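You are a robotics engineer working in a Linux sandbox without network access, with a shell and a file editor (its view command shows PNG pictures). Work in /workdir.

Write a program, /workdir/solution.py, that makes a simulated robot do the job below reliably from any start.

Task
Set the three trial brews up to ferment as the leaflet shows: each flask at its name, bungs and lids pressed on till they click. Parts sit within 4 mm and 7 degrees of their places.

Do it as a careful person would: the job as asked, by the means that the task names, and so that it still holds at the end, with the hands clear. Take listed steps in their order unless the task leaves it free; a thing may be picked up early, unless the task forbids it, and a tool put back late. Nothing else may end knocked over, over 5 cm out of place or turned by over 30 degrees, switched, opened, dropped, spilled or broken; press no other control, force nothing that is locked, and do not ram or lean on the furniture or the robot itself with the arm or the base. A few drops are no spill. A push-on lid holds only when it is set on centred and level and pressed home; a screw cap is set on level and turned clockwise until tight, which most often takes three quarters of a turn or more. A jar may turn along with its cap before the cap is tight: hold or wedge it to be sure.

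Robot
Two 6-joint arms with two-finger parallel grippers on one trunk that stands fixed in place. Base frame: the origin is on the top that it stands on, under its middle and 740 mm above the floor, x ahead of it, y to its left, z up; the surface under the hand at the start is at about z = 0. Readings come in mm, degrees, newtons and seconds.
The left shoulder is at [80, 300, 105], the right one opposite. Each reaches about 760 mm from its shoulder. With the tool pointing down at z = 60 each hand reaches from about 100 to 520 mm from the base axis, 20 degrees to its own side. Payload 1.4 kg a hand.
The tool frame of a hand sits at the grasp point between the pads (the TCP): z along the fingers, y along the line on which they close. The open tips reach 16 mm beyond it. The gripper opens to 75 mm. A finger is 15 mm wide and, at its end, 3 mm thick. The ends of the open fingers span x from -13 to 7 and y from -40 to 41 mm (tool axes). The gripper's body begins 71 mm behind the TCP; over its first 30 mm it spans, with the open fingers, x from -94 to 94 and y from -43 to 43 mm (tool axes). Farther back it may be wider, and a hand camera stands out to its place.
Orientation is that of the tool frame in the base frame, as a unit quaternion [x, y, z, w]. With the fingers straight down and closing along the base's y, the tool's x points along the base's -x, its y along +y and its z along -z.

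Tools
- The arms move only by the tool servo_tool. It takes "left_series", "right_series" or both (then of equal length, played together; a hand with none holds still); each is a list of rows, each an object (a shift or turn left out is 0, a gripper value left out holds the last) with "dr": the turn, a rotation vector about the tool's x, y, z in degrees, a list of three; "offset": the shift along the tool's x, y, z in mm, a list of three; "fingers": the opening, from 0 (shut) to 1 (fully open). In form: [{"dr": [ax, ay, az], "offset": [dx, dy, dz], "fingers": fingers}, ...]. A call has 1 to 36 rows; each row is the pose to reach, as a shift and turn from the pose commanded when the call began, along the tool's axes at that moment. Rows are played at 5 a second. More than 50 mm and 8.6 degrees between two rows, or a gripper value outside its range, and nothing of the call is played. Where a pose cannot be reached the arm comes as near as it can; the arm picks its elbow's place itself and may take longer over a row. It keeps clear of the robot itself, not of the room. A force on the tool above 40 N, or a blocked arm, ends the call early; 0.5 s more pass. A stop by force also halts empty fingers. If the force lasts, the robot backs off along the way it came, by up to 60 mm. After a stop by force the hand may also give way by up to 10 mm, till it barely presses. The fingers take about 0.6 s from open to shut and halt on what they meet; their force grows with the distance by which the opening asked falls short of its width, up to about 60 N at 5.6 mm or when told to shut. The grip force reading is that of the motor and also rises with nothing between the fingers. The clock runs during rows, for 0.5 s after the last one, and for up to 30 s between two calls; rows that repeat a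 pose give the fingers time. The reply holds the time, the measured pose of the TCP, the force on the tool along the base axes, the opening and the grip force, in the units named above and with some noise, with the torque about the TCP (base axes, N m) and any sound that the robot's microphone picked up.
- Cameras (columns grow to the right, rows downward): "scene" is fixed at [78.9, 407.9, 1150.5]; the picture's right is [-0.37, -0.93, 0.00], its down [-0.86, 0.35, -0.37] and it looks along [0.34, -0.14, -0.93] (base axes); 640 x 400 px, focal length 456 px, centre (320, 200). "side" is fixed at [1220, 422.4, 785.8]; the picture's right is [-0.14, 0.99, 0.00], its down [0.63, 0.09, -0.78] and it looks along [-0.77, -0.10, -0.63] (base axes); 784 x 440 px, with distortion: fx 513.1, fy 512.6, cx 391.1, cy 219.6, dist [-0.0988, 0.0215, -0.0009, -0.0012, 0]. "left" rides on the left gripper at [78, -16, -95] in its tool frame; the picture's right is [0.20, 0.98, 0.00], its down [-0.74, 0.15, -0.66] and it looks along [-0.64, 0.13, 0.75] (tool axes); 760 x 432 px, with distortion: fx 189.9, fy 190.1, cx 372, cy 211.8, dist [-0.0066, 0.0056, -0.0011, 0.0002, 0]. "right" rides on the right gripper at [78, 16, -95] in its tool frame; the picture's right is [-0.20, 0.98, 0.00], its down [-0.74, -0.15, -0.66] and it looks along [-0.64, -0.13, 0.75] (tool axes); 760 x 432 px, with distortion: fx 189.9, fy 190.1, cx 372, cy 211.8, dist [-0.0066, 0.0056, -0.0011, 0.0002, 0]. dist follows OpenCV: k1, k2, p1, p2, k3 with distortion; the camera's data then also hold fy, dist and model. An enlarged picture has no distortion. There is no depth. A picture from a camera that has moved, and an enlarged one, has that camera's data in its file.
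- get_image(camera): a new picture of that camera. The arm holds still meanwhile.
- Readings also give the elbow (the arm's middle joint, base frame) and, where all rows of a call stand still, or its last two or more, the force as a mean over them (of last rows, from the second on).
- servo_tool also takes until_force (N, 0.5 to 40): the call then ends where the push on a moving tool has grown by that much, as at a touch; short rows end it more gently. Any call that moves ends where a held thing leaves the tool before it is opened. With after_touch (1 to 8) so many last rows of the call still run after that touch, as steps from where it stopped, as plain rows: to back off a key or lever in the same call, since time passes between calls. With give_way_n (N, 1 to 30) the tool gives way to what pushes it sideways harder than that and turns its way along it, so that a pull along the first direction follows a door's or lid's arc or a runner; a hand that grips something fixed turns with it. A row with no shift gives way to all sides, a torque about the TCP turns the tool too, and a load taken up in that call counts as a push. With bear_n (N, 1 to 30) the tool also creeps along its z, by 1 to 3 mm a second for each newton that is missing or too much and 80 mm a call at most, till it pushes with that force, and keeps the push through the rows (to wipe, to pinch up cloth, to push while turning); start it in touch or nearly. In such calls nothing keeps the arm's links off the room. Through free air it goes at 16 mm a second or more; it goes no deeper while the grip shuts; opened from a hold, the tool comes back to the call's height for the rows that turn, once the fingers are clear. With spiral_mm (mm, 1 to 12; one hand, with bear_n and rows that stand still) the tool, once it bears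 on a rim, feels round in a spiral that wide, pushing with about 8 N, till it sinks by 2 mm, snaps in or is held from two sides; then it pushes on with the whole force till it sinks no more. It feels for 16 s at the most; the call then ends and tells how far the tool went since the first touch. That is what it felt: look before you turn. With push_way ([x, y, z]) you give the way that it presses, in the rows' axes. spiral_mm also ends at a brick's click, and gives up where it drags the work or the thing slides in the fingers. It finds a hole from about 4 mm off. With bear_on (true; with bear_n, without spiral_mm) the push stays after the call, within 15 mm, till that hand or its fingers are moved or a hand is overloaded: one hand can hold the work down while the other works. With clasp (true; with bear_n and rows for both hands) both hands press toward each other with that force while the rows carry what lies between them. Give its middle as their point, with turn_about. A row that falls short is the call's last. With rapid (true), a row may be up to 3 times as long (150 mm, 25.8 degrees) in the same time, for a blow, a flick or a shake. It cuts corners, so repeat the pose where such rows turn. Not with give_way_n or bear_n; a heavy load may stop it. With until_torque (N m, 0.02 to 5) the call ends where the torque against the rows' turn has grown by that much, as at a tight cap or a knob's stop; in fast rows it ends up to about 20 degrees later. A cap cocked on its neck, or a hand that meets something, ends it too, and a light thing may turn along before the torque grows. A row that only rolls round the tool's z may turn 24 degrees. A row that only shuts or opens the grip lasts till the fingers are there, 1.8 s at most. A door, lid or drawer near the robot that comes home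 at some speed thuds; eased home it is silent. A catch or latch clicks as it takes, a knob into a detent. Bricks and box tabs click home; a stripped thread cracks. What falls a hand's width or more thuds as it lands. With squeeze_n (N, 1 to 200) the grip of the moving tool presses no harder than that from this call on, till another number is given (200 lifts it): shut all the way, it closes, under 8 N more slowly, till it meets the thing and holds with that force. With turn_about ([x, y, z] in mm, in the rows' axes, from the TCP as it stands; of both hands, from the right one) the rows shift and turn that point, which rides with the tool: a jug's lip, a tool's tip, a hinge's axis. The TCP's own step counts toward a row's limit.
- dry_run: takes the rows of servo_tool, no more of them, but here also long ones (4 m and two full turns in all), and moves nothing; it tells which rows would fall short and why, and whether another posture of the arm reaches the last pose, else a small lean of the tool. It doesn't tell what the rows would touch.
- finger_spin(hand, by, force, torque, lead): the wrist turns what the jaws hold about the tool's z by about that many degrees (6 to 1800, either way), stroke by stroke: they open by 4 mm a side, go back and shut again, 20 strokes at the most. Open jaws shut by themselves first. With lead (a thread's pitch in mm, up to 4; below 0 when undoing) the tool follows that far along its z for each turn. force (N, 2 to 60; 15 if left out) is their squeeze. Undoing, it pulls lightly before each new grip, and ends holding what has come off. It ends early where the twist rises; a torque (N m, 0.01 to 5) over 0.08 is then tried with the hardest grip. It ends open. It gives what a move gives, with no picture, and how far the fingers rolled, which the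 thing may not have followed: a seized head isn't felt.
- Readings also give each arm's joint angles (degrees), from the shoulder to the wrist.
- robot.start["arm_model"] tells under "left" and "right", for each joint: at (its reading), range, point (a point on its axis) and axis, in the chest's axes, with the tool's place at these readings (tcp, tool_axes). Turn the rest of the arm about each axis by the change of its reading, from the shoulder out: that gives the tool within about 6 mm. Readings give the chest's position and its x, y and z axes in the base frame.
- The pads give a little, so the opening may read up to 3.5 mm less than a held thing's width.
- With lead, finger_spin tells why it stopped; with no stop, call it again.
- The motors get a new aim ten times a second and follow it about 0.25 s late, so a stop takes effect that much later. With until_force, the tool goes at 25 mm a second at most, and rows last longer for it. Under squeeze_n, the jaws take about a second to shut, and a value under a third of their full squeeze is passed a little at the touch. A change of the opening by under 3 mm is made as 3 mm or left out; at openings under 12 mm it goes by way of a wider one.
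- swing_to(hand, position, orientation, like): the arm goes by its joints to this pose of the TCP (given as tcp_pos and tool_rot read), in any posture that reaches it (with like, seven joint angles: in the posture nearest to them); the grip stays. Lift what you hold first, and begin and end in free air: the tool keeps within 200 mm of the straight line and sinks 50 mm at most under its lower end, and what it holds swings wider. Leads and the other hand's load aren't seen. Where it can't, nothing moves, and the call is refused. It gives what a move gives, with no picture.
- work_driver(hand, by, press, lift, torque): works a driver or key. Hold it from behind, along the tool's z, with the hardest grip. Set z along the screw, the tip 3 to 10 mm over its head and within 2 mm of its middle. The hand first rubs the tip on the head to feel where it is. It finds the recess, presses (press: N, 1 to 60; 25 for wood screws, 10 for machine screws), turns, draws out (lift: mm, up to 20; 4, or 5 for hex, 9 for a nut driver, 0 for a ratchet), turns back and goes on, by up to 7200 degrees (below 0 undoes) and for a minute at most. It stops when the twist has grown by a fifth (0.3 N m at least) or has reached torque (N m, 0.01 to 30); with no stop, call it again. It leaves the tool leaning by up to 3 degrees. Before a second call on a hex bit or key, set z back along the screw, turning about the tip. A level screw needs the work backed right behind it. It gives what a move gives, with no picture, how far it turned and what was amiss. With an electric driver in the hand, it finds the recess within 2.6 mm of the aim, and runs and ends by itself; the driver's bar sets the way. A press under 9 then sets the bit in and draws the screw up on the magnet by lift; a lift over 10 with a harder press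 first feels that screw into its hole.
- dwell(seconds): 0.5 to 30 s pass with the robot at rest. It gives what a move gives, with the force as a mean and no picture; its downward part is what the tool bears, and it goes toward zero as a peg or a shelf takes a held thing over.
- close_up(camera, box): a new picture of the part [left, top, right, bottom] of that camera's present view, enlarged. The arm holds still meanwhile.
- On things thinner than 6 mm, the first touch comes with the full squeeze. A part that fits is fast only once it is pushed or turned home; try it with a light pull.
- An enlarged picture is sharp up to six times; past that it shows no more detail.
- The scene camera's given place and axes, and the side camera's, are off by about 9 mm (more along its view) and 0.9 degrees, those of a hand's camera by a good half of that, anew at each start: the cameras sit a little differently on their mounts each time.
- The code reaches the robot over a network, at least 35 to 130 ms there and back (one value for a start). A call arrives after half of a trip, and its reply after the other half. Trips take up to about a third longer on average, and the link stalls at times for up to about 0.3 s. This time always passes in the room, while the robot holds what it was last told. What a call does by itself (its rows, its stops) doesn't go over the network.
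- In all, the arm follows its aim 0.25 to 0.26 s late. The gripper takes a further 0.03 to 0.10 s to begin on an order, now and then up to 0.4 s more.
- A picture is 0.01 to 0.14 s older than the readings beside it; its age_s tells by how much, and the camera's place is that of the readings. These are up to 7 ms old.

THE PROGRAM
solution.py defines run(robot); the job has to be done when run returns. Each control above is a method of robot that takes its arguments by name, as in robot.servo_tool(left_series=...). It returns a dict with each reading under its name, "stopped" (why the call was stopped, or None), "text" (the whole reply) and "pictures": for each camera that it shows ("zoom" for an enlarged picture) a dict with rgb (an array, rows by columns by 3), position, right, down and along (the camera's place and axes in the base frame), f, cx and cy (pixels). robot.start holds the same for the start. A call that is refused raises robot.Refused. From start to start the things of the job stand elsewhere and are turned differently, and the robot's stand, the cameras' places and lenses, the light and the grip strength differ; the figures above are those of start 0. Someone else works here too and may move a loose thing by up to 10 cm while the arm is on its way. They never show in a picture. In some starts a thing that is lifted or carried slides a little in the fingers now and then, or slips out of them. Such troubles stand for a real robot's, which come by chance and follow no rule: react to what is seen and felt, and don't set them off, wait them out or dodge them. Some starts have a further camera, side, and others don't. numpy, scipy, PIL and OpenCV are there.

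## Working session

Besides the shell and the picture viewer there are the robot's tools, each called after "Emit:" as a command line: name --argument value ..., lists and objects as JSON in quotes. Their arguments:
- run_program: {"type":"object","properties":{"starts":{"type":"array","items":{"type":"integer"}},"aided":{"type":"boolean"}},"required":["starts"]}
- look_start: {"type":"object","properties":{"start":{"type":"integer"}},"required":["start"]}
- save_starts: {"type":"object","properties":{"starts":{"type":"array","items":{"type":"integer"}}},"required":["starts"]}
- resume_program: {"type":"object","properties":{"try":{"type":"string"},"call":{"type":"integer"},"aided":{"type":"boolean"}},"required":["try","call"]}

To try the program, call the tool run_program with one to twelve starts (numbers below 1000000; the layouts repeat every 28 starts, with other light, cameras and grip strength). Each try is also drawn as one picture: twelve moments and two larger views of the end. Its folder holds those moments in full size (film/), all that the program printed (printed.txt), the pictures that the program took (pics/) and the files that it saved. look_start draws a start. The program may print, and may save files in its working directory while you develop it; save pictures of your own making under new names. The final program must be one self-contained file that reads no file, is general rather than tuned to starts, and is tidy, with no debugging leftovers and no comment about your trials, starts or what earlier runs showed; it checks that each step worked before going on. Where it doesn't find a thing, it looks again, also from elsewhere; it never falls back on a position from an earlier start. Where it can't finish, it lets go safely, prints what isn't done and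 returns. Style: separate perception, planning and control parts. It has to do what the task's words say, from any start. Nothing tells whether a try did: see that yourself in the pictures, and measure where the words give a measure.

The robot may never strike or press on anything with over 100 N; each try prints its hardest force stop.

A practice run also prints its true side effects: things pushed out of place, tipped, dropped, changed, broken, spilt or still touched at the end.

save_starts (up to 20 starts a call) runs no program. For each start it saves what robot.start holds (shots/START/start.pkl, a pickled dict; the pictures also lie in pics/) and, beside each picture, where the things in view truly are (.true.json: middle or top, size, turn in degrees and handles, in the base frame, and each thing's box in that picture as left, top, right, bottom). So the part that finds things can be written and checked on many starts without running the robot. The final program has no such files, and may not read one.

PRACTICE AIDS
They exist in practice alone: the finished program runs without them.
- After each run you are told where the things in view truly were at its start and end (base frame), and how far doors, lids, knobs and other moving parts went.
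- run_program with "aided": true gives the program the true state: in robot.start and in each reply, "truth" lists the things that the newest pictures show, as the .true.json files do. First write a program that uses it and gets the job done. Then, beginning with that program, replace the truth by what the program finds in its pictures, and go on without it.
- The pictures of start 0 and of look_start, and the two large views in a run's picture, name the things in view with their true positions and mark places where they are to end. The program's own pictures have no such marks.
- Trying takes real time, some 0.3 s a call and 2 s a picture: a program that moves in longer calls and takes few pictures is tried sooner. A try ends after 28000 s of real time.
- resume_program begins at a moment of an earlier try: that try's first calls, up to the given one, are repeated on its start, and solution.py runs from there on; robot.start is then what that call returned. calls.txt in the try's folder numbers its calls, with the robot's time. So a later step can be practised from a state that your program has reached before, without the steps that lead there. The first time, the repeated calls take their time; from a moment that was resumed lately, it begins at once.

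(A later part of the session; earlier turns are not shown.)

```bash
cd /workdir; cut -c1-170 runs/086_start251/log.txt | grep -v "round\| bear \| miss " | awk '/^ *\[60[0-9]/{f=1} f' | head -110
```

```text
  [601] left bung 76/76 off [-51.6  53.4  34.1] tilt [-2.6 -0.1] w 26.6
  [604] side cider 70/71, bung 68/68 off [-1.3  0.5 35.1] tilt [ 0.2 -0. ] w 26.6
  [605] left cider 69/69, bung 77/78 off [-1.3  0.5 35.1] tilt [ 0.3 -0.1] w 26.6
  [607] left cider 68/69, bung 80/80 off [-2.   0.2 26.5] tilt [ 0.8 -0.2] w 33.7
  [609] left cider 67/67, bung 81/82 off [-1.6 -0.6 22.8] tilt [0.5 0.3] w 34.0
  [611] left cider 71/71, bung 80/78 off [-1.5  0.2 27.3] tilt [ 0.2 -0.1] w 34.0
  [613] left cider 67/67, bung 80/80 off [-0.9  1.3 22. ] tilt [ 0.2 -0.1] w 34.0
  [615] left cider 66/66, bung 80/80 off [-1.6 -0.6 24.9] tilt [ 0.2 -0.1] w 34.0
  [615 t679] _lower L on cider h-30/p51
   [617] left cider 64/65, bung 82/81 off [-0.7 -0.7 21.4] tilt [ 0.1 -0.1] w 34.0
   [619] left cider 66/65, bung 78/77 off [-0.1 -0.4 13.4] tilt [0.4 0. ] w 34.0
   [621] press 8.4 [572.1  94.3 183.9] F [3.8, -1.5, 2.9]
   [622] left cider 67/68, bung 86/87 off [-2.3 -0.6  1. ] tilt [ 1.8 -0. ] w 34.0
  [622 t688] _fasten L on cider 
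   [623] press 11.2 [573.7  95.2 182. ] F [1.3, -1.8, 6.8]
   [624] left cider 68/68, bung 86/87 off [-0.8 -0.3  0.2] tilt [ 0.5 -0. ] w 34.0
   [627] left cider 63/62, bung 90/90 off [-1.3  0.3  0.3] tilt [0.3 0. ] w 34.0
   [630] press 11.2 [575.7  98.1 182.4] F [-3.5, 0.6, 5.0]
   [631] left cider 62/62, bung 89/88 off [-1.2  0.4  0.3] tilt [0.3 0.2] w 34.0
  [631 t704] _let_go L on cider h-53/p51
 [633 t707] confirm L bung on cider
  [635] left cider 67/67, bung 94/94 at [  0.8  -0.6 139.3] tilt 0.2
  FAIL confirm the bung doesn't sit as it should
[635 t710] recover the bung doesn't sit as it should
[635 t710] place bung:ci
 chose ('bung', 'cider') 1.05 [577.5  93.7]
 [635 t710] park R 1.22
 [635 t710] take L bung h-24/p50 on cider
  [640] left bung 93/93 at [  0.7  -0.6 139.3] tilt 0.1
  [643] left bung 95/95 at [  0.9  -0.6 139.3] tilt 0.1
  [644] shut 36.5 41.8
  [645] left bung 95/90 at [22.   0.4 23.9] tilt 0.2 w 36.5
 [645 t721] put L on cider
  leaving 0.89 h-27/p50
  [645 t721] _fasten L on cider 
   [648] press 11.2 [573.9  95.9 179.6] F [-3.9, 0.4, 1.9]
   [649] left cider 68/68, bung 85/86 off [-1.3  1.4  0.4] tilt [ 0.3 -0.1] w 36.5
   !! 651 ['heard: snap']
   [652] left cider 67/67, bung 91/90 off [-0.6  0.1  0.8] tilt [0.4 0.1] w 36.5
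  [652 t733] _wring L on cider  -1
   [654] left cider 70/70, bung 86/87 off [-0.7 -0.2  0.9] tilt [ 0.4 -0.3] w 36.5
   [656] press 25.2 [574.4  94.6 179.6] F [-3.3, 1.1, 2.5]
   [657] left cider 71/71, bung 84/85 off [-0.5 -0.   0.3] tilt [ 0.1 -0.2] w 36.5
   [658] press 25.2 [574.1  96.2 179.9] F [-1.1, 0.2, 3.9]
   [659] left cider 70/70, bung 88/90 off [-1.  -0.   0.5] tilt [0.4 0.2] w 36.5
   [660] press 25.2 [574.1  96.9 179.5] F [-6.4, 0.7, 2.5]
   [661] left cider 69/69, bung 89/89 off [-1.5 -0.1  0.6] tilt [0.8 0.3] w 36.5
   [662] press 25.2 [573.8  96.9 179.6] F [-1.6, -0.9, 6.9]
   [663] left cider 68/68, bung 91/92 off [-1.8 -0.3  0.7] tilt [0.8 0.6] w 36.7
   [666] left cider 69/69, bung 92/92 off [-1.6 -0.3  0.7] tilt [0.5 0.6] w 36.7
   [668] press 25.2 [574.7  96.6 179.8] F [-3.6, 0.8, 3.8]
   [669] left cider 68/68, bung 90/91 off [-1.1 -0.2  0.4] tilt [0.4 0.4] w 36.7
   [670] press 25.2 [575.   96.2 179.2] F [2.4, 0.0, 8.4]
   [671] left cider 66/66, bung 89/90 off [-0.2  0.1  0.1] tilt [-0.3 -0.5] w 36.4
   [672] press 25.2 [575.7  96.1 178.4] F [-0.9, 0.3, 4.1]
   [673] left cider 70/70, bung 87/90 off [ 0.3  0.5 -0.4] tilt [ 0.1 -0.8] w 36.2
   [674] press 25.2 [575.9  92.3 178.4] F [-2.4, 1.0, 2.5]
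   [675] left cider 69/69, bung 80/86 off [ 1.9  0.3 -0.6] tilt [-0.1 -1.2] w 35.8
   [678] left cider 65/65, bung 85/92 off [1.2 1.7 0.3] tilt [ 0.1 -0.4] w 35.5
   [680] press 25.2 [575.7  92.9 178.6] F [0.6, 0.5, 5.8]
   [681] left cider 64/64, bung 87/91 off [ 1.8  0.2 -0.4] tilt [ 0.3 -0.7] w 35.6
   [682] press 25.2 [576.7  92.5 178.3] F [-2.0, 0.8, 2.1]
   [683] left cider 57/57, bung 83/90 off [ 3.2 -0.1 -0.2] tilt [-0.4 -0.7] w 34.6
   [684] press 25.2 [578.1  91.8 178. ] F [-3.2, 1.8, 2.5]
   [685] left cider 60/60, bung 80/50 off [-5.7 -0.8  1. ] tilt [1.  0.1] w 34.4
   [686] press 25.2 [578.2  90.9 178.3] F [-1.8, 1.0, 4.0]
   [687] left cider 65/65, bung 83/80 off [-6.6 -0.7  1.3] tilt [1.2 0.1] w 34.4
   [690] left cider 65/65, bung 85/82 off [-6.6 -0.9  1.6] tilt [1.4 0. ] w 34.4
   [692] press 25.2 [579.   92.1 178.2] F [-3.1, 1.5, 5.7]
   [693] left cider 66/66, bung 79/79 off [-7.1 -0.7  1.6] tilt [1.3 0. ] w 34.4
   !! 694 ['stopped in row 12 (left hand): the arm was blocked; the commanded pose is now the measured one']
   lead from 39.0 to 41.0 [ 0.1  2.4  1.2  3.5 -1.1 -1.3] planned [0.  1.9 1.4 4.4 0.3 0. ] F [-1.9, 0.6, 2.0]
   FAIL press stopped in row 12 (left hand): the arm was blocked; the commanded pose is now the measured one
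   [695] left cider 67/66, bung 85/85 off [-5.4 -0.4  1.2] tilt [1.4 0.1] w 34.4
   !! 696 ['stopped in row 11 (left hand): the arm was blocked; the commanded pose is now the measured one']
   lead from 0.0 to 44.0 [ 0.3  3.8 -1.2  6.  -1.9 -3.6] planned [0.  2.1 1.5 4.6 0.6 0. ] F [-2.6, 1.4, 4.5]
   FAIL press stopped in row 11 (left hand): the arm was blocked; the commanded pose is now the measured one
   [697] left cider 65/65, bung 84/87 off [-5.4 -0.5  1.2] tilt [0.7 0.8] w 34.2
   !! 698 ['stopped in row 11 (left hand): the arm was blocked (hand on something outside); the commanded pose is now the measured one']
   lead from 0.0 to 45.0 [ 0.2  4.  -1.1  6.1 -1.4 -4.9] planned [ 0.   2.2  1.6  4.7  1.  -0. ] F [-1.8, 0.4, 2.9]
   FAIL press stopped in row 11 (left hand): the arm was blocked (hand on something outside); the commanded pose is now the measured one
   [699] left cider 62/63, bung 85/87 off [-5.1 -0.9  0.7] tilt [1.  1.6] w 34.6
  [699 t826] _let_go L on cider h-42/p50
 [701 t829] confirm L bung on cider
  [704] left cider 62/61, bung 92/93 at [  1.4  -0.3 139.3] tilt 0.5
== checkpoint 704 placed 7 real 1857 wait 1772
[704 t833] place cup:pl cup:ci
 chose ('cup', 'plum') 0.74 [ 295.5 -124.2]
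 [704 t833] park R 1.22
 [704 t833] take L cup h-111/p45 on bung
  [711] left cup 90/90 at [-75.4   0.4  10.4] tilt 0.5
  [714] left cup 85/85 at [-75.3   0.4  10.4] tilt 0.5
  [715] shut 32.9 15.7
  [716] left cup 85/85 at [42.1  0.1 43.9] tilt 0.1 w 32.9
  [718] left holder 79/79 at [ 222.5 -105.4    0.1] tilt 0.0
  [719] left cup 77/77 at [42.  0. 44.] tilt 0.3 w 32.9
  [721] left holder 80/81 at [ 222.4 -105.4    0.1] tilt 0.0
  [722] left cup 82/82 at [42.   0.1 44. ] tilt 0.4 w 32.9
 [722 t856] put L on bung
  leaving 0.82 h-29/p45
  [726] left cup 71/72 off [ 19.5 -60.6  40.9] tilt [-2.1  0.3] w 32.9
  [729] side bung 81/80, cup 86/86 off [ 1.   0.6 41.4] tilt [0.5 0.3] w 32.9
  [730] left bung 86/86, cup 74/73 off [ 1.   0.7 41.5] tilt [0.5 0.4] w 32.9
  [732] left bung 86/87, cup 80/80 off [-1.   0.6 33.4] tilt [0.9 0.4] w 32.9
  [734] left bung 87/87, cup 68/68 off [ 0.2  1.4 30. ] tilt [-0.1  0.1] w 32.9
  [736] left bung 87/87, cup 78/77 off [-0.9 -1.  28.1] tilt [0.3 0.4] w 32.9
  [738] left bung 86/86, cup 78/77 off [-0.3  1.7 28.1] tilt [-0.1 -0. ] w 32.9
  [740] left bung 86/86, cup 78/78 off [-0.4  0.3 28.9] tilt [0.1 0.1] w 31.9
  [740 t878] _lower L on bung h-29/p45
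   [742] left bung 87/88, cup 73/74 off [ 0.6 -0.7 18.3] tilt [-0.1  0.3] w 31.9
```

Emit:
run_program --starts '[227,229,230,231,234,235,236,237,238,240,244,246]'

```text
start 227: the program ran to its end; ended at 930 s after 799 calls; force stops 0; side effects: none; picture: runs/087_start227/film.png
truly, at the start (base frame, mm): flask stand middle [403.0, 304.0, 12.0], turned -132.0 degrees; cider flask middle [598.0, 512.0, 78.0], turned -131.0 degrees; plum wine flask middle [778.0, 423.0, 78.0], turned -121.0 degrees; ginger beer flask middle [702.0, 560.0, 78.0], turned -157.0 degrees; catch jar middle [603.0, 233.0, 58.0], turned -141.0 degrees; airlock cup middle [389.0, 55.0, 52.0], turned -125.0 degrees; airlock float middle [188.0, 180.0, 15.0], turned -149.0 degrees; airlock cup middle [349.0, -3.0, 52.0], turned -125.0 degrees; airlock float middle [131.0, 245.0, 15.0], turned -123.0 degrees; blow-off tube middle [345.0, -91.0, 88.0], turned 145.0 degrees; bored bung middle [255.0, 80.0, 14.0], turned -149.0 degrees; bored bung middle [205.0, 19.0, 14.0], turned -136.0 degrees; bored bung middle [118.0, -38.0, 14.0], turned -137.0 degrees; airlock lid middle [58.0, 96.0, 6.0], turned -126.0 degrees; airlock lid middle [126.0, 59.0, 6.0], turned -144.0 degrees; airlock holder middle [346.0, -7.0, 35.0], turned -125.0 degrees
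truly, at the end (base frame, mm): flask stand middle [403.0, 304.0, 12.0], turned -132.0 degrees; cider flask middle [503.0, 407.0, 86.0], turned -112.0 degrees; plum wine flask middle [433.0, 330.0, 86.0], turned -154.0 degrees; ginger beer flask middle [362.0, 251.0, 86.0], turned 171.0 degrees; catch jar middle [302.0, 185.0, 66.0], turned -156.0 degrees; airlock cup middle [503.0, 407.0, 195.0], turned -75.0 degrees; airlock float middle [434.0, 331.0, 203.0], turned -152.0 degrees; airlock cup middle [433.0, 330.0, 195.0], turned -3.0 degrees; airlock float middle [504.0, 406.0, 203.0], turned 179.0 degrees; blow-off tube middle [334.0, 221.0, 140.0], turned -134.0 degrees; bored bung middle [362.0, 251.0, 161.0], turned -99.0 degrees; bored bung middle [433.0, 330.0, 161.0], turned -64.0 degrees; bored bung middle [503.0, 407.0, 161.0], turned -22.0 degrees; airlock lid middle [503.0, 407.0, 235.0], turned 55.0 degrees; airlock lid middle [433.0, 330.0, 235.0], turned -98.0 degrees; airlock holder middle [345.0, -4.0, 35.0], turned -125.0 degrees
own ci 0.8,-1.2 pl 0.4,-0.9 gi -1.5,0.1 wa 2.0,-0.6
placed 14 calls 799 sim 930 real 1733 wait 1627 []

start 229: the program ran to its end; ended at 991 s after 809 calls; force stops 0; side effects: none; picture: runs/087_start229/film.png
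truly, at the start (base frame, mm): flask stand middle [396.0, 206.0, 12.0], turned -130.0 degrees; cider flask middle [571.0, 471.0, 78.0], turned -146.0 degrees; plum wine flask middle [724.0, 412.0, 78.0], turned -110.0 degrees; ginger beer flask middle [651.0, 568.0, 78.0], turned -127.0 degrees; catch jar middle [584.0, 229.0, 58.0], turned -140.0 degrees; airlock cup middle [339.0, -74.0, 52.0], turned -141.0 degrees; airlock float middle [173.0, 232.0, 15.0], turned -128.0 degrees; airlock cup middle [284.0, -118.0, 52.0], turned -141.0 degrees; airlock float middle [153.0, 147.0, 15.0], turned -101.0 degrees; blow-off tube middle [261.0, -196.0, 88.0], turned 138.0 degrees; bored bung middle [258.0, -22.0, 14.0], turned -147.0 degrees; bored bung middle [190.0, -42.0, 14.0], turned -135.0 degrees; bored bung middle [164.0, -107.0, 14.0], turned -155.0 degrees; airlock lid middle [55.0, 119.0, 6.0], turned -106.0 degrees; airlock lid middle [100.0, 48.0, 6.0], turned -96.0 degrees; airlock holder middle [280.0, -121.0, 35.0], turned -141.0 degrees
truly, at the end (base frame, mm): flask stand middle [396.0, 206.0, 12.0], turned -130.0 degrees; cider flask middle [491.0, 314.0, 86.0], turned -160.0 degrees; plum wine flask middle [425.0, 231.0, 86.0], turned -128.0 degrees; ginger beer flask middle [357.0, 151.0, 86.0], turned -177.0 degrees; catch jar middle [300.0, 82.0, 66.0], turned -169.0 degrees; airlock cup middle [426.0, 231.0, 195.0], turned -42.0 degrees; airlock float middle [492.0, 313.0, 203.0], turned -22.0 degrees; airlock cup middle [491.0, 313.0, 195.0], turned -85.0 degrees; airlock float middle [427.0, 231.0, 203.0], turned 15.0 degrees; blow-off tube middle [331.0, 119.0, 140.0], turned -130.0 degrees; bored bung middle [425.0, 231.0, 161.0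], turned -128.0 degrees; bored bung middle [491.0, 314.0, 161.0], turned -70.0 degrees; bored bung middle [357.0, 151.0, 161.0], turned -87.0 degrees; airlock lid middle [491.0, 313.0, 235.0], turned 69.0 degrees; airlock lid middle [426.0, 231.0, 235.0], turned 28.0 degrees; airlock holder middle [280.0, -120.0, 35.0], turned -141.0 degrees
own ci 0.1,-1.2 pl 0.3,-1.0 gi -1.0,-0.3 wa 1.6,-0.9
placed 14 calls 809 sim 991 real 1782 wait 1685 []

start 230: the program ran to its end; ended at 980 s after 849 calls; force stops 0; side effects: none; picture: runs/087_start230/film.png
truly, at the start (base frame, mm): flask stand middle [388.0, 223.0, 12.0], turned -129.0 degrees; cider flask middle [570.0, 479.0, 78.0], turned -140.0 degrees; plum wine flask middle [762.0, 350.0, 78.0], turned -162.0 degrees; ginger beer flask middle [743.0, 484.0, 78.0], turned -124.0 degrees; catch jar middle [633.0, 215.0, 58.0], turned -102.0 degrees; airlock cup middle [435.0, -10.0, 52.0], turned -135.0 degrees; airlock float middle [200.0, 205.0, 15.0], turned -121.0 degrees; airlock cup middle [386.0, -60.0, 52.0], turned -135.0 degrees; airlock float middle [214.0, 30.0, 15.0], turned -165.0 degrees; blow-off tube middle [367.0, -146.0, 88.0], turned 135.0 degrees; bored bung middle [261.0, -20.0, 14.0], turned -150.0 degrees; bored bung middle [230.0, -111.0, 14.0], turned -141.0 degrees; bored bung middle [145.0, -88.0, 14.0], turned -107.0 degrees; airlock lid middle [130.0, 35.0, 6.0], turned -153.0 degrees; airlock lid middle [56.0, 124.0, 6.0], turned -113.0 degrees; airlock holder middle [382.0, -63.0, 35.0], turned -135.0 degrees
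truly, at the end (base frame, mm): flask stand middle [388.0, 223.0, 12.0], turned -129.0 degrees; cider flask middle [485.0, 333.0, 86.0], turned -152.0 degrees; plum wine flask middle [417.0, 251.0, 86.0], turned 177.0 degrees; ginger beer flask middle [353.0, 168.0, 86.0], turned -142.0 degrees; catch jar middle [293.0, 99.0, 66.0], turned -134.0 degrees; airlock cup middle [417.0, 251.0, 195.0], turned -44.0 degrees; airlock float middle [486.0, 334.0, 203.0], turned -142.0 degrees; airlock cup middle [485.0, 333.0, 195.0], turned -42.0 degrees; airlock float middle [418.0, 250.0, 203.0], turned -120.0 degrees; blow-off tube middle [325.0, 136.0, 141.0], turned -132.0 degrees; bored bung middle [485.0, 333.0, 161.0], turned -152.0 degrees; bored bung middle [417.0, 251.0, 161.0], turned -93.0 degrees; bored bung middle [353.0, 168.0, 161.0], turned -52.0 degrees; airlock lid middle [417.0, 251.0, 235.0], turned -103.0 degrees; airlock lid middle [485.0, 333.0, 235.0], turned -138.0 degrees; airlock holder middle [380.0, -59.0, 35.0], turned -136.0 degrees
own ci -0.4,-1.0 pl -0.3,-0.8 gi -0.5,1.5 wa 1.9,-1.0
placed 14 calls 849 sim 980 real 1845 wait 1747 []

start 231: the program ran to its end; ended at 991 s after 815 calls; force stops 0; side effects: none; picture: runs/087_start231/film.png
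truly, at the start (base frame, mm): flask stand middle [423.0, 269.0, 12.0], turned -139.0 degrees; cider flask middle [617.0, 469.0, 78.0], turned -120.0 degrees; plum wine flask middle [785.0, 401.0, 78.0], turned -116.0 degrees; ginger beer flask middle [745.0, 582.0, 78.0], turned -157.0 degrees; catch jar middle [675.0, 251.0, 58.0], turned -143.0 degrees; airlock cup middle [389.0, 19.0, 52.0], turned -113.0 degrees; airlock float middle [174.0, 215.0, 15.0], turned -165.0 degrees; airlock cup middle [362.0, -46.0, 52.0], turned -113.0 degrees; airlock float middle [149.0, 122.0, 15.0], turned -172.0 degrees; blow-off tube middle [377.0, -133.0, 88.0], turned 157.0 degrees; bored bung middle [290.0, 61.0, 14.0], turned -127.0 degrees; bored bung middle [206.0, -10.0, 14.0], turned -111.0 degrees; bored bung middle [164.0, -111.0, 14.0], turned -125.0 degrees; airlock lid middle [232.0, 111.0, 6.0], turned -114.0 degrees; airlock lid middle [156.0, 40.0, 6.0], turned -144.0 degrees; airlock holder middle [360.0, -50.0, 35.0], turned -113.0 degrees
truly, at the end (base frame, mm): flask stand middle [423.0, 269.0, 12.0], turned -139.0 degrees; cider flask middle [536.0, 357.0, 86.0], turned -146.0 degrees; plum wine flask middle [455.0, 291.0, 86.0], turned -108.0 degrees; ginger beer flask middle [375.0, 222.0, 86.0], turned 144.0 degrees; catch jar middle [308.0, 163.0, 66.0], turned -167.0 degrees; airlock cup middle [537.0, 357.0, 195.0], turned -67.0 degrees; airlock float middle [538.0, 357.0, 203.0], turned -55.0 degrees; airlock cup middle [455.0, 290.0, 195.0], turned -7.0 degrees; airlock float middle [456.0, 291.0, 203.0], turned -171.0 degrees; blow-off tube middle [344.0, 194.0, 140.0], turned -140.0 degrees; bored bung middle [536.0, 357.0, 161.0],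 turned -146.0 degrees; bored bung middle [455.0, 291.0, 161.0], turned -18.0 degrees; bored bung middle [375.0, 222.0, 161.0], turned -36.0 degrees; airlock lid middle [537.0, 357.0, 235.0], turned -102.0 degrees; airlock lid middle [455.0, 290.0, 235.0], turned -81.0 degrees; airlock holder middle [360.0, -48.0, 35.0], turned -113.0 degrees
own ci 0.7,0.7 pl -0.6,-0.1 gi 1.4,-0.7 wa 1.8,-1.3
placed 14 calls 815 sim 991 real 1918 wait 1822 []

start 234: the program ran to its end; ended at 1056 s after 880 calls; force stops 0; side effects: none; picture: runs/087_start234/film.png
truly, at the start (base frame, mm): flask stand middle [447.0, 267.0, 12.0], turned -141.0 degrees; cider flask middle [602.0, 536.0, 78.0], turned -152.0 degrees; plum wine flask middle [788.0, 448.0, 78.0], turned -123.0 degrees; ginger beer flask middle [706.0, 610.0, 78.0], turned -119.0 degrees; catch jar middle [681.0, 297.0, 58.0], turned -144.0 degrees; airlock cup middle [395.0, -37.0, 52.0], turned -112.0 degrees; airlock float middle [269.0, 239.0, 15.0], turned -120.0 degrees; airlock cup middle [369.0, -102.0, 52.0], turned -112.0 degrees; airlock float middle [146.0, 87.0, 15.0], turned -115.0 degrees; blow-off tube middle [384.0, -189.0, 88.0], turned 158.0 degrees; bored bung middle [295.0, 68.0, 14.0], turned -104.0 degrees; bored bung middle [206.0, -18.0, 14.0], turned -132.0 degrees; bored bung middle [202.0, -98.0, 14.0], turned -141.0 degrees; airlock lid middle [126.0, 23.0, 6.0], turned -113.0 degrees; airlock lid middle [95.0, -62.0, 6.0], turned -121.0 degrees; airlock holder middle [367.0, -106.0, 35.0], turned -112.0 degrees
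truly, at the end (base frame, mm): flask stand middle [447.0, 267.0, 12.0], turned -141.0 degrees; cider flask middle [562.0, 356.0, 86.0], turned 165.0 degrees; plum wine flask middle [482.0, 290.0, 86.0], turned -175.0 degrees; ginger beer flask middle [399.0, 221.0, 86.0], turned -119.0 degrees; catch jar middle [330.0, 163.0, 66.0], turned -164.0 degrees; airlock cup middle [483.0, 291.0, 195.0], turned -37.0 degrees; airlock float middle [564.0, 356.0, 203.0], turned -62.0 degrees; airlock cup middle [563.0, 356.0, 195.0], turned -50.0 degrees; airlock float middle [482.0, 291.0, 203.0], turned -24.0 degrees; blow-off tube middle [367.0, 195.0, 140.0], turned -141.0 degrees; bored bung middle [562.0, 356.0, 161.0], turned -105.0 degrees; bored bung middle [399.0, 221.0, 161.0], turned -119.0 degrees; bored bung middle [482.0, 290.0, 161.0], turned -85.0 degrees; airlock lid middle [483.0, 291.0, 235.0], turned -4.0 degrees; airlock lid middle [563.0, 356.0, 235.0], turned 26.0 degrees; airlock holder middle [363.0, -100.0, 35.0], turned -113.0 degrees
own ci -0.2,-2.2 pl -1.9,-0.2 gi -1.1,1.5 wa 1.8,-0.6
placed 14 calls 880 sim 1056 real 1974 wait 1858 ["600 glide: the arm can't reach there", "601 put: the float can't be set down as it is held", "601 put: the float can't be set down as it is held"]

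start 235: the program ran to its end; ended at 962 s after 800 calls; force stops 0; side effects: none; picture: runs/087_start235/film.png
truly, at the start (base frame, mm): flask stand middle [275.0, 284.0, 12.0], turned -89.0 degrees; cider flask middle [136.0, 544.0, 78.0], turned -88.0 degrees; plum wine flask middle [495.0, 612.0, 78.0], turned -115.0 degrees; ginger beer flask middle [242.0, 733.0, 78.0], turned -98.0 degrees; catch jar middle [403.0, 401.0, 58.0], turned -72.0 degrees; airlock cup middle [462.0, 35.0, 52.0], turned -69.0 degrees; airlock float middle [165.0, 105.0, 15.0], turned -65.0 degrees; airlock cup middle [487.0, -31.0, 52.0], turned -69.0 degrees; airlock float middle [135.0, -19.0, 15.0], turned -109.0 degrees; blow-off tube middle [558.0, -84.0, 88.0], turned -159.0 degrees; bored bung middle [378.0, 14.0, 14.0], turned -82.0 degrees; bored bung middle [318.0, 41.0, 14.0], turned -104.0 degrees; bored bung middle [323.0, -132.0, 14.0], turned -71.0 degrees; airlock lid middle [191.0, -82.0, 6.0], turned -128.0 degrees; airlock lid middle [201.0, -171.0, 6.0], turned -116.0 degrees; leaflet middle [605.0, 298.0, 133.0], turned -89.0 degrees
truly, at the end (base frame, mm): flask stand middle [275.0, 284.0, 12.0], turned -89.0 degrees; cider flask middle [277.0, 428.0, 86.0], turned -122.0 degrees; plum wine flask middle [279.0, 322.0, 86.0], turned -127.0 degrees; ginger beer flask middle [283.0, 220.0, 86.0], turned -180.0 degrees; catch jar middle [282.0, 128.0, 66.0], turned -127.0 degrees; airlock cup middle [278.0, 322.0, 195.0], turned -22.0 degrees; airlock float middle [278.0, 426.0, 203.0], turned 60.0 degrees; airlock cup middle [278.0, 428.0, 195.0], turned 23.0 degrees; airlock float middle [278.0, 322.0, 203.0], turned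 -19.0 degrees; blow-off tube middle [282.0, 177.0, 142.0], turned -91.0 degrees; bored bung middle [279.0, 322.0, 161.0], turned -37.0 degrees; bored bung middle [277.0, 428.0, 161.0], turned -32.0 degrees; bored bung middle [283.0, 220.0, 161.0], turned -90.0 degrees; airlock lid middle [278.0, 322.0, 235.0], turned -49.0 degrees; airlock lid middle [278.0, 428.0, 235.0], turned -11.0 degrees
own ci 0.5,-0.2 pl 1.4,-0.7 gi -1.6,0.0 wa 1.7,-0.7
placed 14 calls 800 sim 962 real 1780 wait 1673 ["380 take: the bung isn't where it was"]

start 236: the program ran to its end; ended at 1003 s after 832 calls; force stops 0; side effects: none; picture: runs/087_start236/film.png
truly, at the start (base frame, mm): flask stand middle [428.0, 236.0, 12.0], turned -136.0 degrees; cider flask middle [642.0, 435.0, 78.0], turned -135.0 degrees; plum wine flask middle [763.0, 335.0, 78.0], turned -118.0 degrees; ginger beer flask middle [758.0, 487.0, 78.0], turned -97.0 degrees; catch jar middle [559.0, 199.0, 58.0], turned -173.0 degrees; airlock cup middle [347.0, -10.0, 52.0], turned -103.0 degrees; airlock float middle [182.0, 109.0, 15.0], turned -130.0 degrees; airlock cup middle [331.0, -78.0, 52.0], turned -103.0 degrees; airlock float middle [85.0, 99.0, 15.0], turned -123.0 degrees; blow-off tube middle [360.0, -162.0, 88.0], turned 167.0 degrees; bored bung middle [230.0, 13.0, 14.0], turned -161.0 degrees; bored bung middle [179.0, -35.0, 14.0], turned -142.0 degrees; bored bung middle [131.0, -120.0, 14.0], turned -137.0 degrees; airlock lid middle [105.0, -15.0, 6.0], turned -105.0 degrees; airlock lid middle [25.0, -111.0, 6.0], turned -118.0 degrees; airlock holder middle [330.0, -83.0, 35.0], turned -103.0 degrees
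truly, at the end (base frame, mm): flask stand middle [428.0, 236.0, 12.0], turned -136.0 degrees; cider flask middle [536.0, 334.0, 86.0], turned -120.0 degrees; plum wine flask middle [459.0, 259.0, 86.0], turned -130.0 degrees; ginger beer flask middle [383.0, 186.0, 86.0], turned -161.0 degrees; catch jar middle [318.0, 123.0, 66.0], turned 169.0 degrees; airlock cup middle [459.0, 259.0, 195.0], turned -49.0 degrees; airlock float middle [459.0, 259.0, 203.0], turned -53.0 degrees; airlock cup middle [536.0, 334.0, 195.0], turned -40.0 degrees; airlock float middle [536.0, 335.0, 203.0], turned 3.0 degrees; blow-off tube middle [353.0, 157.0, 140.0], turned -137.0 degrees; bored bung middle [536.0, 334.0, 161.0], turned -120.0 degrees; bored bung middle [459.0, 259.0, 161.0], turned -40.0 degrees; bored bung middle [383.0, 186.0, 161.0], turned -71.0 degrees; airlock lid middle [459.0, 259.0, 235.0], turned 55.0 degrees; airlock lid middle [536.0, 334.0, 235.0], turned 50.0 degrees
own ci 0.0,-1.3 pl 0.6,-0.8 gi 0.5,-0.7 wa 1.6,-0.7
placed 14 calls 832 sim 1003 real 1834 wait 1740 []

start 237: the program ran to its end; ended at 960 s after 818 calls; force stops 0; side effects: none; picture: runs/087_start237/film.png
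truly, at the start (base frame, mm): flask stand middle [430.0, 235.0, 12.0], turned -129.0 degrees; cider flask middle [606.0, 445.0, 78.0], turned -112.0 degrees; plum wine flask middle [742.0, 345.0, 78.0], turned -118.0 degrees; ginger beer flask middle [707.0, 526.0, 78.0], turned -114.0 degrees; catch jar middle [615.0, 213.0, 58.0], turned -152.0 degrees; airlock cup middle [458.0, -28.0, 52.0], turned -141.0 degrees; airlock float middle [123.0, 164.0, 15.0], turned -164.0 degrees; airlock cup middle [404.0, -72.0, 52.0], turned -141.0 degrees; airlock float middle [238.0, 60.0, 15.0], turned -101.0 degrees; blow-off tube middle [375.0, -156.0, 88.0], turned 129.0 degrees; bored bung middle [359.0, 5.0, 14.0], turned -132.0 degrees; bored bung middle [221.0, -55.0, 14.0], turned -145.0 degrees; bored bung middle [233.0, -142.0, 14.0], turned -136.0 degrees; airlock lid middle [181.0, 42.0, 6.0], turned -135.0 degrees; airlock lid middle [135.0, -161.0, 6.0], turned -166.0 degrees; airlock holder middle [400.0, -75.0, 35.0], turned -141.0 degrees
truly, at the end (base frame, mm): flask stand middle [430.0, 236.0, 12.0], turned -129.0 degrees; cider flask middle [523.0, 345.0, 86.0], turned -135.0 degrees; plum wine flask middle [457.0, 263.0, 86.0], turned -149.0 degrees; ginger beer flask middle [393.0, 183.0, 86.0], turned -109.0 degrees; catch jar middle [335.0, 111.0, 66.0], turned 178.0 degrees; airlock cup middle [458.0, 263.0, 195.0], turned -43.0 degrees; airlock float middle [523.0, 345.0, 203.0], turned -15.0 degrees; airlock cup middle [522.0, 345.0, 195.0], turned -36.0 degrees; airlock float middle [459.0, 263.0, 203.0], turned -85.0 degrees; blow-off tube middle [366.0, 150.0, 142.0], turned -130.0 degrees; bored bung middle [523.0, 345.0, 161.0],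 turned -45.0 degrees; bored bung middle [457.0, 263.0, 161.0], turned -59.0 degrees; bored bung middle [394.0, 183.0, 161.0], turned -109.0 degrees; airlock lid middle [458.0, 263.0, 235.0], turned -70.0 degrees; airlock lid middle [522.0, 345.0, 235.0], turned -12.0 degrees; airlock holder middle [397.0, -71.0, 35.0], turned -142.0 degrees
own ci 0.3,-1.4 pl 0.6,-0.9 gi -0.7,-0.3 wa 2.0,-1.3
placed 14 calls 818 sim 960 real 1717 wait 1621 []

start 238: the program ran to its end; ended at 1253 s after 1070 calls; force stops 0; side effects: none; picture: runs/087_start238/film.png
truly, at the start (base frame, mm): flask stand middle [431.0, 266.0, 12.0], turned -135.0 degrees; cider flask middle [484.0, 526.0, 78.0], turned -112.0 degrees; plum wine flask middle [620.0, 511.0, 78.0], turned -125.0 degrees; ginger beer flask middle [793.0, 542.0, 78.0], turned -123.0 degrees; catch jar middle [682.0, 307.0, 58.0], turned -109.0 degrees; airlock cup middle [327.0, 6.0, 52.0], turned -140.0 degrees; airlock float middle [211.0, 236.0, 15.0], turned -132.0 degrees; airlock cup middle [274.0, -40.0, 52.0], turned -140.0 degrees; airlock float middle [202.0, 133.0, 15.0], turned -116.0 degrees; blow-off tube middle [247.0, -124.0, 88.0], turned 130.0 degrees; bored bung middle [235.0, 90.0, 14.0], turned -134.0 degrees; bored bung middle [172.0, 30.0, 14.0], turned -139.0 degrees; bored bung middle [135.0, -57.0, 14.0], turned -156.0 degrees; airlock lid middle [49.0, 113.0, 6.0], turned -121.0 degrees; airlock lid middle [125.0, 82.0, 6.0], turned -169.0 degrees; airlock holder middle [270.0, -43.0, 35.0], turned -140.0 degrees
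truly, at the end (base frame, mm): flask stand middle [431.0, 266.0, 12.0], turned -135.0 degrees; cider flask middle [537.0, 363.0, 86.0], turned -144.0 degrees; plum wine flask middle [464.0, 287.0, 86.0], turned -149.0 degrees; ginger beer flask middle [388.0, 217.0, 86.0], turned 169.0 degrees; catch jar middle [323.0, 153.0, 66.0], turned -142.0 degrees; airlock cup middle [538.0, 363.0, 195.0], turned -85.0 degrees; airlock float middle [538.0, 363.0, 203.0], turned -40.0 degrees; airlock cup middle [465.0, 288.0, 195.0], turned -7.0 degrees; airlock float middle [464.0, 288.0, 203.0], turned -32.0 degrees; blow-off tube middle [358.0, 187.0, 141.0], turned -136.0 degrees; bored bung middle [464.0, 288.0, 161.0], turned -59.0 degrees; bored bung middle [388.0, 217.0, 161.0], turned -101.0 degrees; bored bung middle [537.0, 363.0, 161.0], turned -54.0 degrees; airlock lid middle [538.0, 363.0, 235.0], turned 57.0 degrees; airlock lid middle [465.0, 288.0, 235.0], turned -136.0 degrees; airlock holder middle [269.0, -42.0, 35.0], turned -140.0 degrees
own ci -0.0,-0.7 pl 0.1,-0.2 gi -0.8,-1.3 wa 1.8,-1.3
placed 14 calls 1070 sim 1253 real 2389 wait 2252 ['723 put: the lid catches on the way in', '831 put: the lid catches on the way in', '895 put: the lid catches on the way in', "955 glide: the arm can't reach there"]

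start 240: the program ran to its end; ended at 1130 s after 1021 calls; force stops 0; side effects: none; picture: runs/087_start240/film.png
truly, at the start (base frame, mm): flask stand middle [436.0, 269.0, 12.0], turned -133.0 degrees; cider flask middle [591.0, 538.0, 78.0], turned -161.0 degrees; plum wine flask middle [746.0, 494.0, 78.0], turned -124.0 degrees; ginger beer flask middle [672.0, 656.0, 78.0], turned -114.0 degrees; catch jar middle [597.0, 251.0, 58.0], turned -158.0 degrees; airlock cup middle [363.0, -3.0, 52.0], turned -116.0 degrees; airlock float middle [209.0, 147.0, 15.0], turned -115.0 degrees; airlock cup middle [332.0, -65.0, 52.0], turned -116.0 degrees; airlock float middle [156.0, 25.0, 15.0], turned -152.0 degrees; blow-off tube middle [341.0, -153.0, 88.0], turned 154.0 degrees; bored bung middle [225.0, 85.0, 14.0], turned -110.0 degrees; bored bung middle [240.0, 9.0, 14.0], turned -151.0 degrees; bored bung middle [109.0, -39.0, 14.0], turned -100.0 degrees; airlock lid middle [137.0, 179.0, 6.0], turned -160.0 degrees; airlock lid middle [84.0, 68.0, 6.0], turned -133.0 degrees; airlock holder middle [330.0, -70.0, 35.0], turned -116.0 degrees
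truly, at the end (base frame, mm): flask stand middle [436.0, 269.0, 12.0], turned -133.0 degrees; cider flask middle [536.0, 371.0, 86.0], turned -169.0 degrees; plum wine flask middle [465.0, 294.0, 86.0], turned -141.0 degrees; ginger beer flask middle [394.0, 217.0, 86.0], turned -132.0 degrees; catch jar middle [334.0, 151.0, 66.0], turned -178.0 degrees; airlock cup middle [536.0, 371.0, 195.0], turned -61.0 degrees; airlock float middle [539.0, 370.0, 203.0], turned -29.0 degrees; airlock cup middle [465.0, 294.0, 195.0], turned -9.0 degrees; airlock float middle [465.0, 292.0, 203.0], turned -37.0 degrees; blow-off tube middle [366.0, 186.0, 140.0], turned -133.0 degrees; bored bung middle [465.0, 294.0, 161.0], turned -51.0 degrees; bored bung middle [394.0, 217.0, 161.0], turned -132.0 degrees; bored bung middle [536.0, 371.0, 161.0], turned 11.0 degrees; airlock lid middle [536.0, 371.0, 235.0], turned -138.0 degrees; airlock lid middle [465.0, 294.0, 235.0], turned -7.0 degrees; airlock holder middle [328.0, -66.0, 35.0], turned -117.0 degrees
own ci 1.4,-0.3 pl 1.3,-0.5 gi 3.6,-2.7 wa 1.7,-1.1
placed 14 calls 1021 sim 1130 real 2104 wait 1988 ['557 put: the bung catches on the way in', '766 take: the float has been moved']

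start 244: the program ran to its end; ended at 939 s after 825 calls; force stops 0; side effects: none; picture: runs/087_start244/film.png
truly, at the start (base frame, mm): flask stand middle [434.0, 287.0, 12.0], turned -117.0 degrees; cider flask middle [655.0, 473.0, 78.0], turned -126.0 degrees; plum wine flask middle [802.0, 350.0, 78.0], turned -110.0 degrees; ginger beer flask middle [562.0, 566.0, 78.0], turned -173.0 degrees; catch jar middle [712.0, 397.0, 58.0], turned -164.0 degrees; airlock cup middle [318.0, -39.0, 52.0], turned -125.0 degrees; airlock float middle [339.0, 45.0, 15.0], turned -166.0 degrees; airlock cup middle [278.0, -96.0, 52.0], turned -125.0 degrees; airlock float middle [137.0, 202.0, 15.0], turned -110.0 degrees; blow-off tube middle [274.0, -185.0, 88.0], turned 145.0 degrees; bored bung middle [422.0, 50.0, 14.0], turned -168.0 degrees; bored bung middle [226.0, -8.0, 14.0], turned -126.0 degrees; bored bung middle [156.0, -69.0, 14.0], turned -123.0 degrees; airlock lid middle [117.0, 131.0, 6.0], turned -124.0 degrees; airlock lid middle [95.0, -4.0, 6.0], turned -130.0 degrees; airlock holder middle [275.0, -100.0, 35.0], turned -125.0 degrees
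truly, at the end (base frame, mm): flask stand middle [434.0, 287.0, 12.0], turned -117.0 degrees; cider flask middle [503.0, 413.0, 86.0], turned -136.0 degrees; plum wine flask middle [457.0, 318.0, 86.0], turned -134.0 degrees; ginger beer flask middle [409.0, 228.0, 86.0], turned 149.0 degrees; catch jar middle [369.0, 145.0, 66.0], turned 130.0 degrees; airlock cup middle [458.0, 318.0, 195.0], turned -37.0 degrees; airlock float middle [458.0, 318.0, 203.0], turned -136.0 degrees; airlock cup middle [504.0, 413.0, 195.0], turned -61.0 degrees; airlock float middle [503.0, 413.0, 203.0], turned -89.0 degrees; blow-off tube middle [390.0, 189.0, 142.0], turned -116.0 degrees; bored bung middle [503.0, 413.0, 161.0], turned -136.0 degrees; bored bung middle [409.0, 228.0, 161.0], turned -121.0 degrees; bored bung middle [457.0, 318.0, 161.0], turned -44.0 degrees; airlock lid middle [504.0, 413.0, 235.0], turned 41.0 degrees; airlock lid middle [458.0, 318.0, 235.0], turned 33.0 degrees; airlock holder middle [276.0, -99.0, 35.0], turned -124.0 degrees
own ci -0.2,-0.7 pl 0.4,0.9 gi -1.5,-0.0 wa 1.9,1.0
placed 14 calls 825 sim 939 real 1757 wait 1655 []

start 246: the program ran to its end; ended at 872 s after 777 calls; force stops 0; side effects: none; picture: runs/087_start246/film.png
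truly, at the start (base frame, mm): flask stand middle [432.0, 242.0, 12.0], turned -135.0 degrees; cider flask middle [566.0, 483.0, 78.0], turned -140.0 degrees; plum wine flask middle [772.0, 435.0, 78.0], turned -140.0 degrees; ginger beer flask middle [644.0, 563.0, 78.0], turned -159.0 degrees; catch jar middle [635.0, 410.0, 58.0], turned -99.0 degrees; airlock cup middle [397.0, 6.0, 52.0], turned -141.0 degrees; airlock float middle [238.0, 94.0, 15.0], turned -159.0 degrees; airlock cup middle [343.0, -39.0, 52.0], turned -141.0 degrees; airlock float middle [215.0, 184.0, 15.0], turned -153.0 degrees; blow-off tube middle [315.0, -123.0, 88.0], turned 129.0 degrees; bored bung middle [281.0, 56.0, 14.0], turned -141.0 degrees; bored bung middle [234.0, 20.0, 14.0], turned -136.0 degrees; bored bung middle [162.0, -49.0, 14.0], turned -128.0 degrees; airlock lid middle [73.0, 88.0, 6.0], turned -121.0 degrees; airlock lid middle [147.0, -151.0, 6.0], turned -121.0 degrees; airlock holder middle [339.0, -42.0, 35.0], turned -141.0 degrees
truly, at the end (base frame, mm): flask stand middle [432.0, 242.0, 12.0], turned -135.0 degrees; cider flask middle [536.0, 341.0, 86.0], turned -162.0 degrees; plum wine flask middle [462.0, 267.0, 86.0], turned -170.0 degrees; ginger beer flask middle [390.0, 194.0, 86.0], turned -159.0 degrees; catch jar middle [324.0, 128.0, 66.0], turned -169.0 degrees; airlock cup middle [536.0, 341.0, 195.0], turned -99.0 degrees; airlock float middle [537.0, 342.0, 203.0], turned -156.0 degrees; airlock cup middle [462.0, 267.0, 195.0], turned -16.0 degrees; airlock float middle [463.0, 267.0, 203.0], turned -70.0 degrees; blow-off tube middle [359.0, 163.0, 142.0], turned -135.0 degrees; bored bung middle [536.0, 341.0, 161.0], turned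 -162.0 degrees; bored bung middle [462.0, 267.0, 161.0], turned -170.0 degrees; bored bung middle [390.0, 194.0, 161.0], turned -69.0 degrees; airlock lid middle [536.0, 341.0, 235.0], turned -68.0 degrees; airlock lid middle [462.0, 267.0, 235.0], turned -35.0 degrees
own ci -0.7,-0.3 pl -0.1,-0.6 gi -0.5,-0.7 wa 2.1,-0.5
placed 14 calls 777 sim 872 real 1592 wait 1497 []
```

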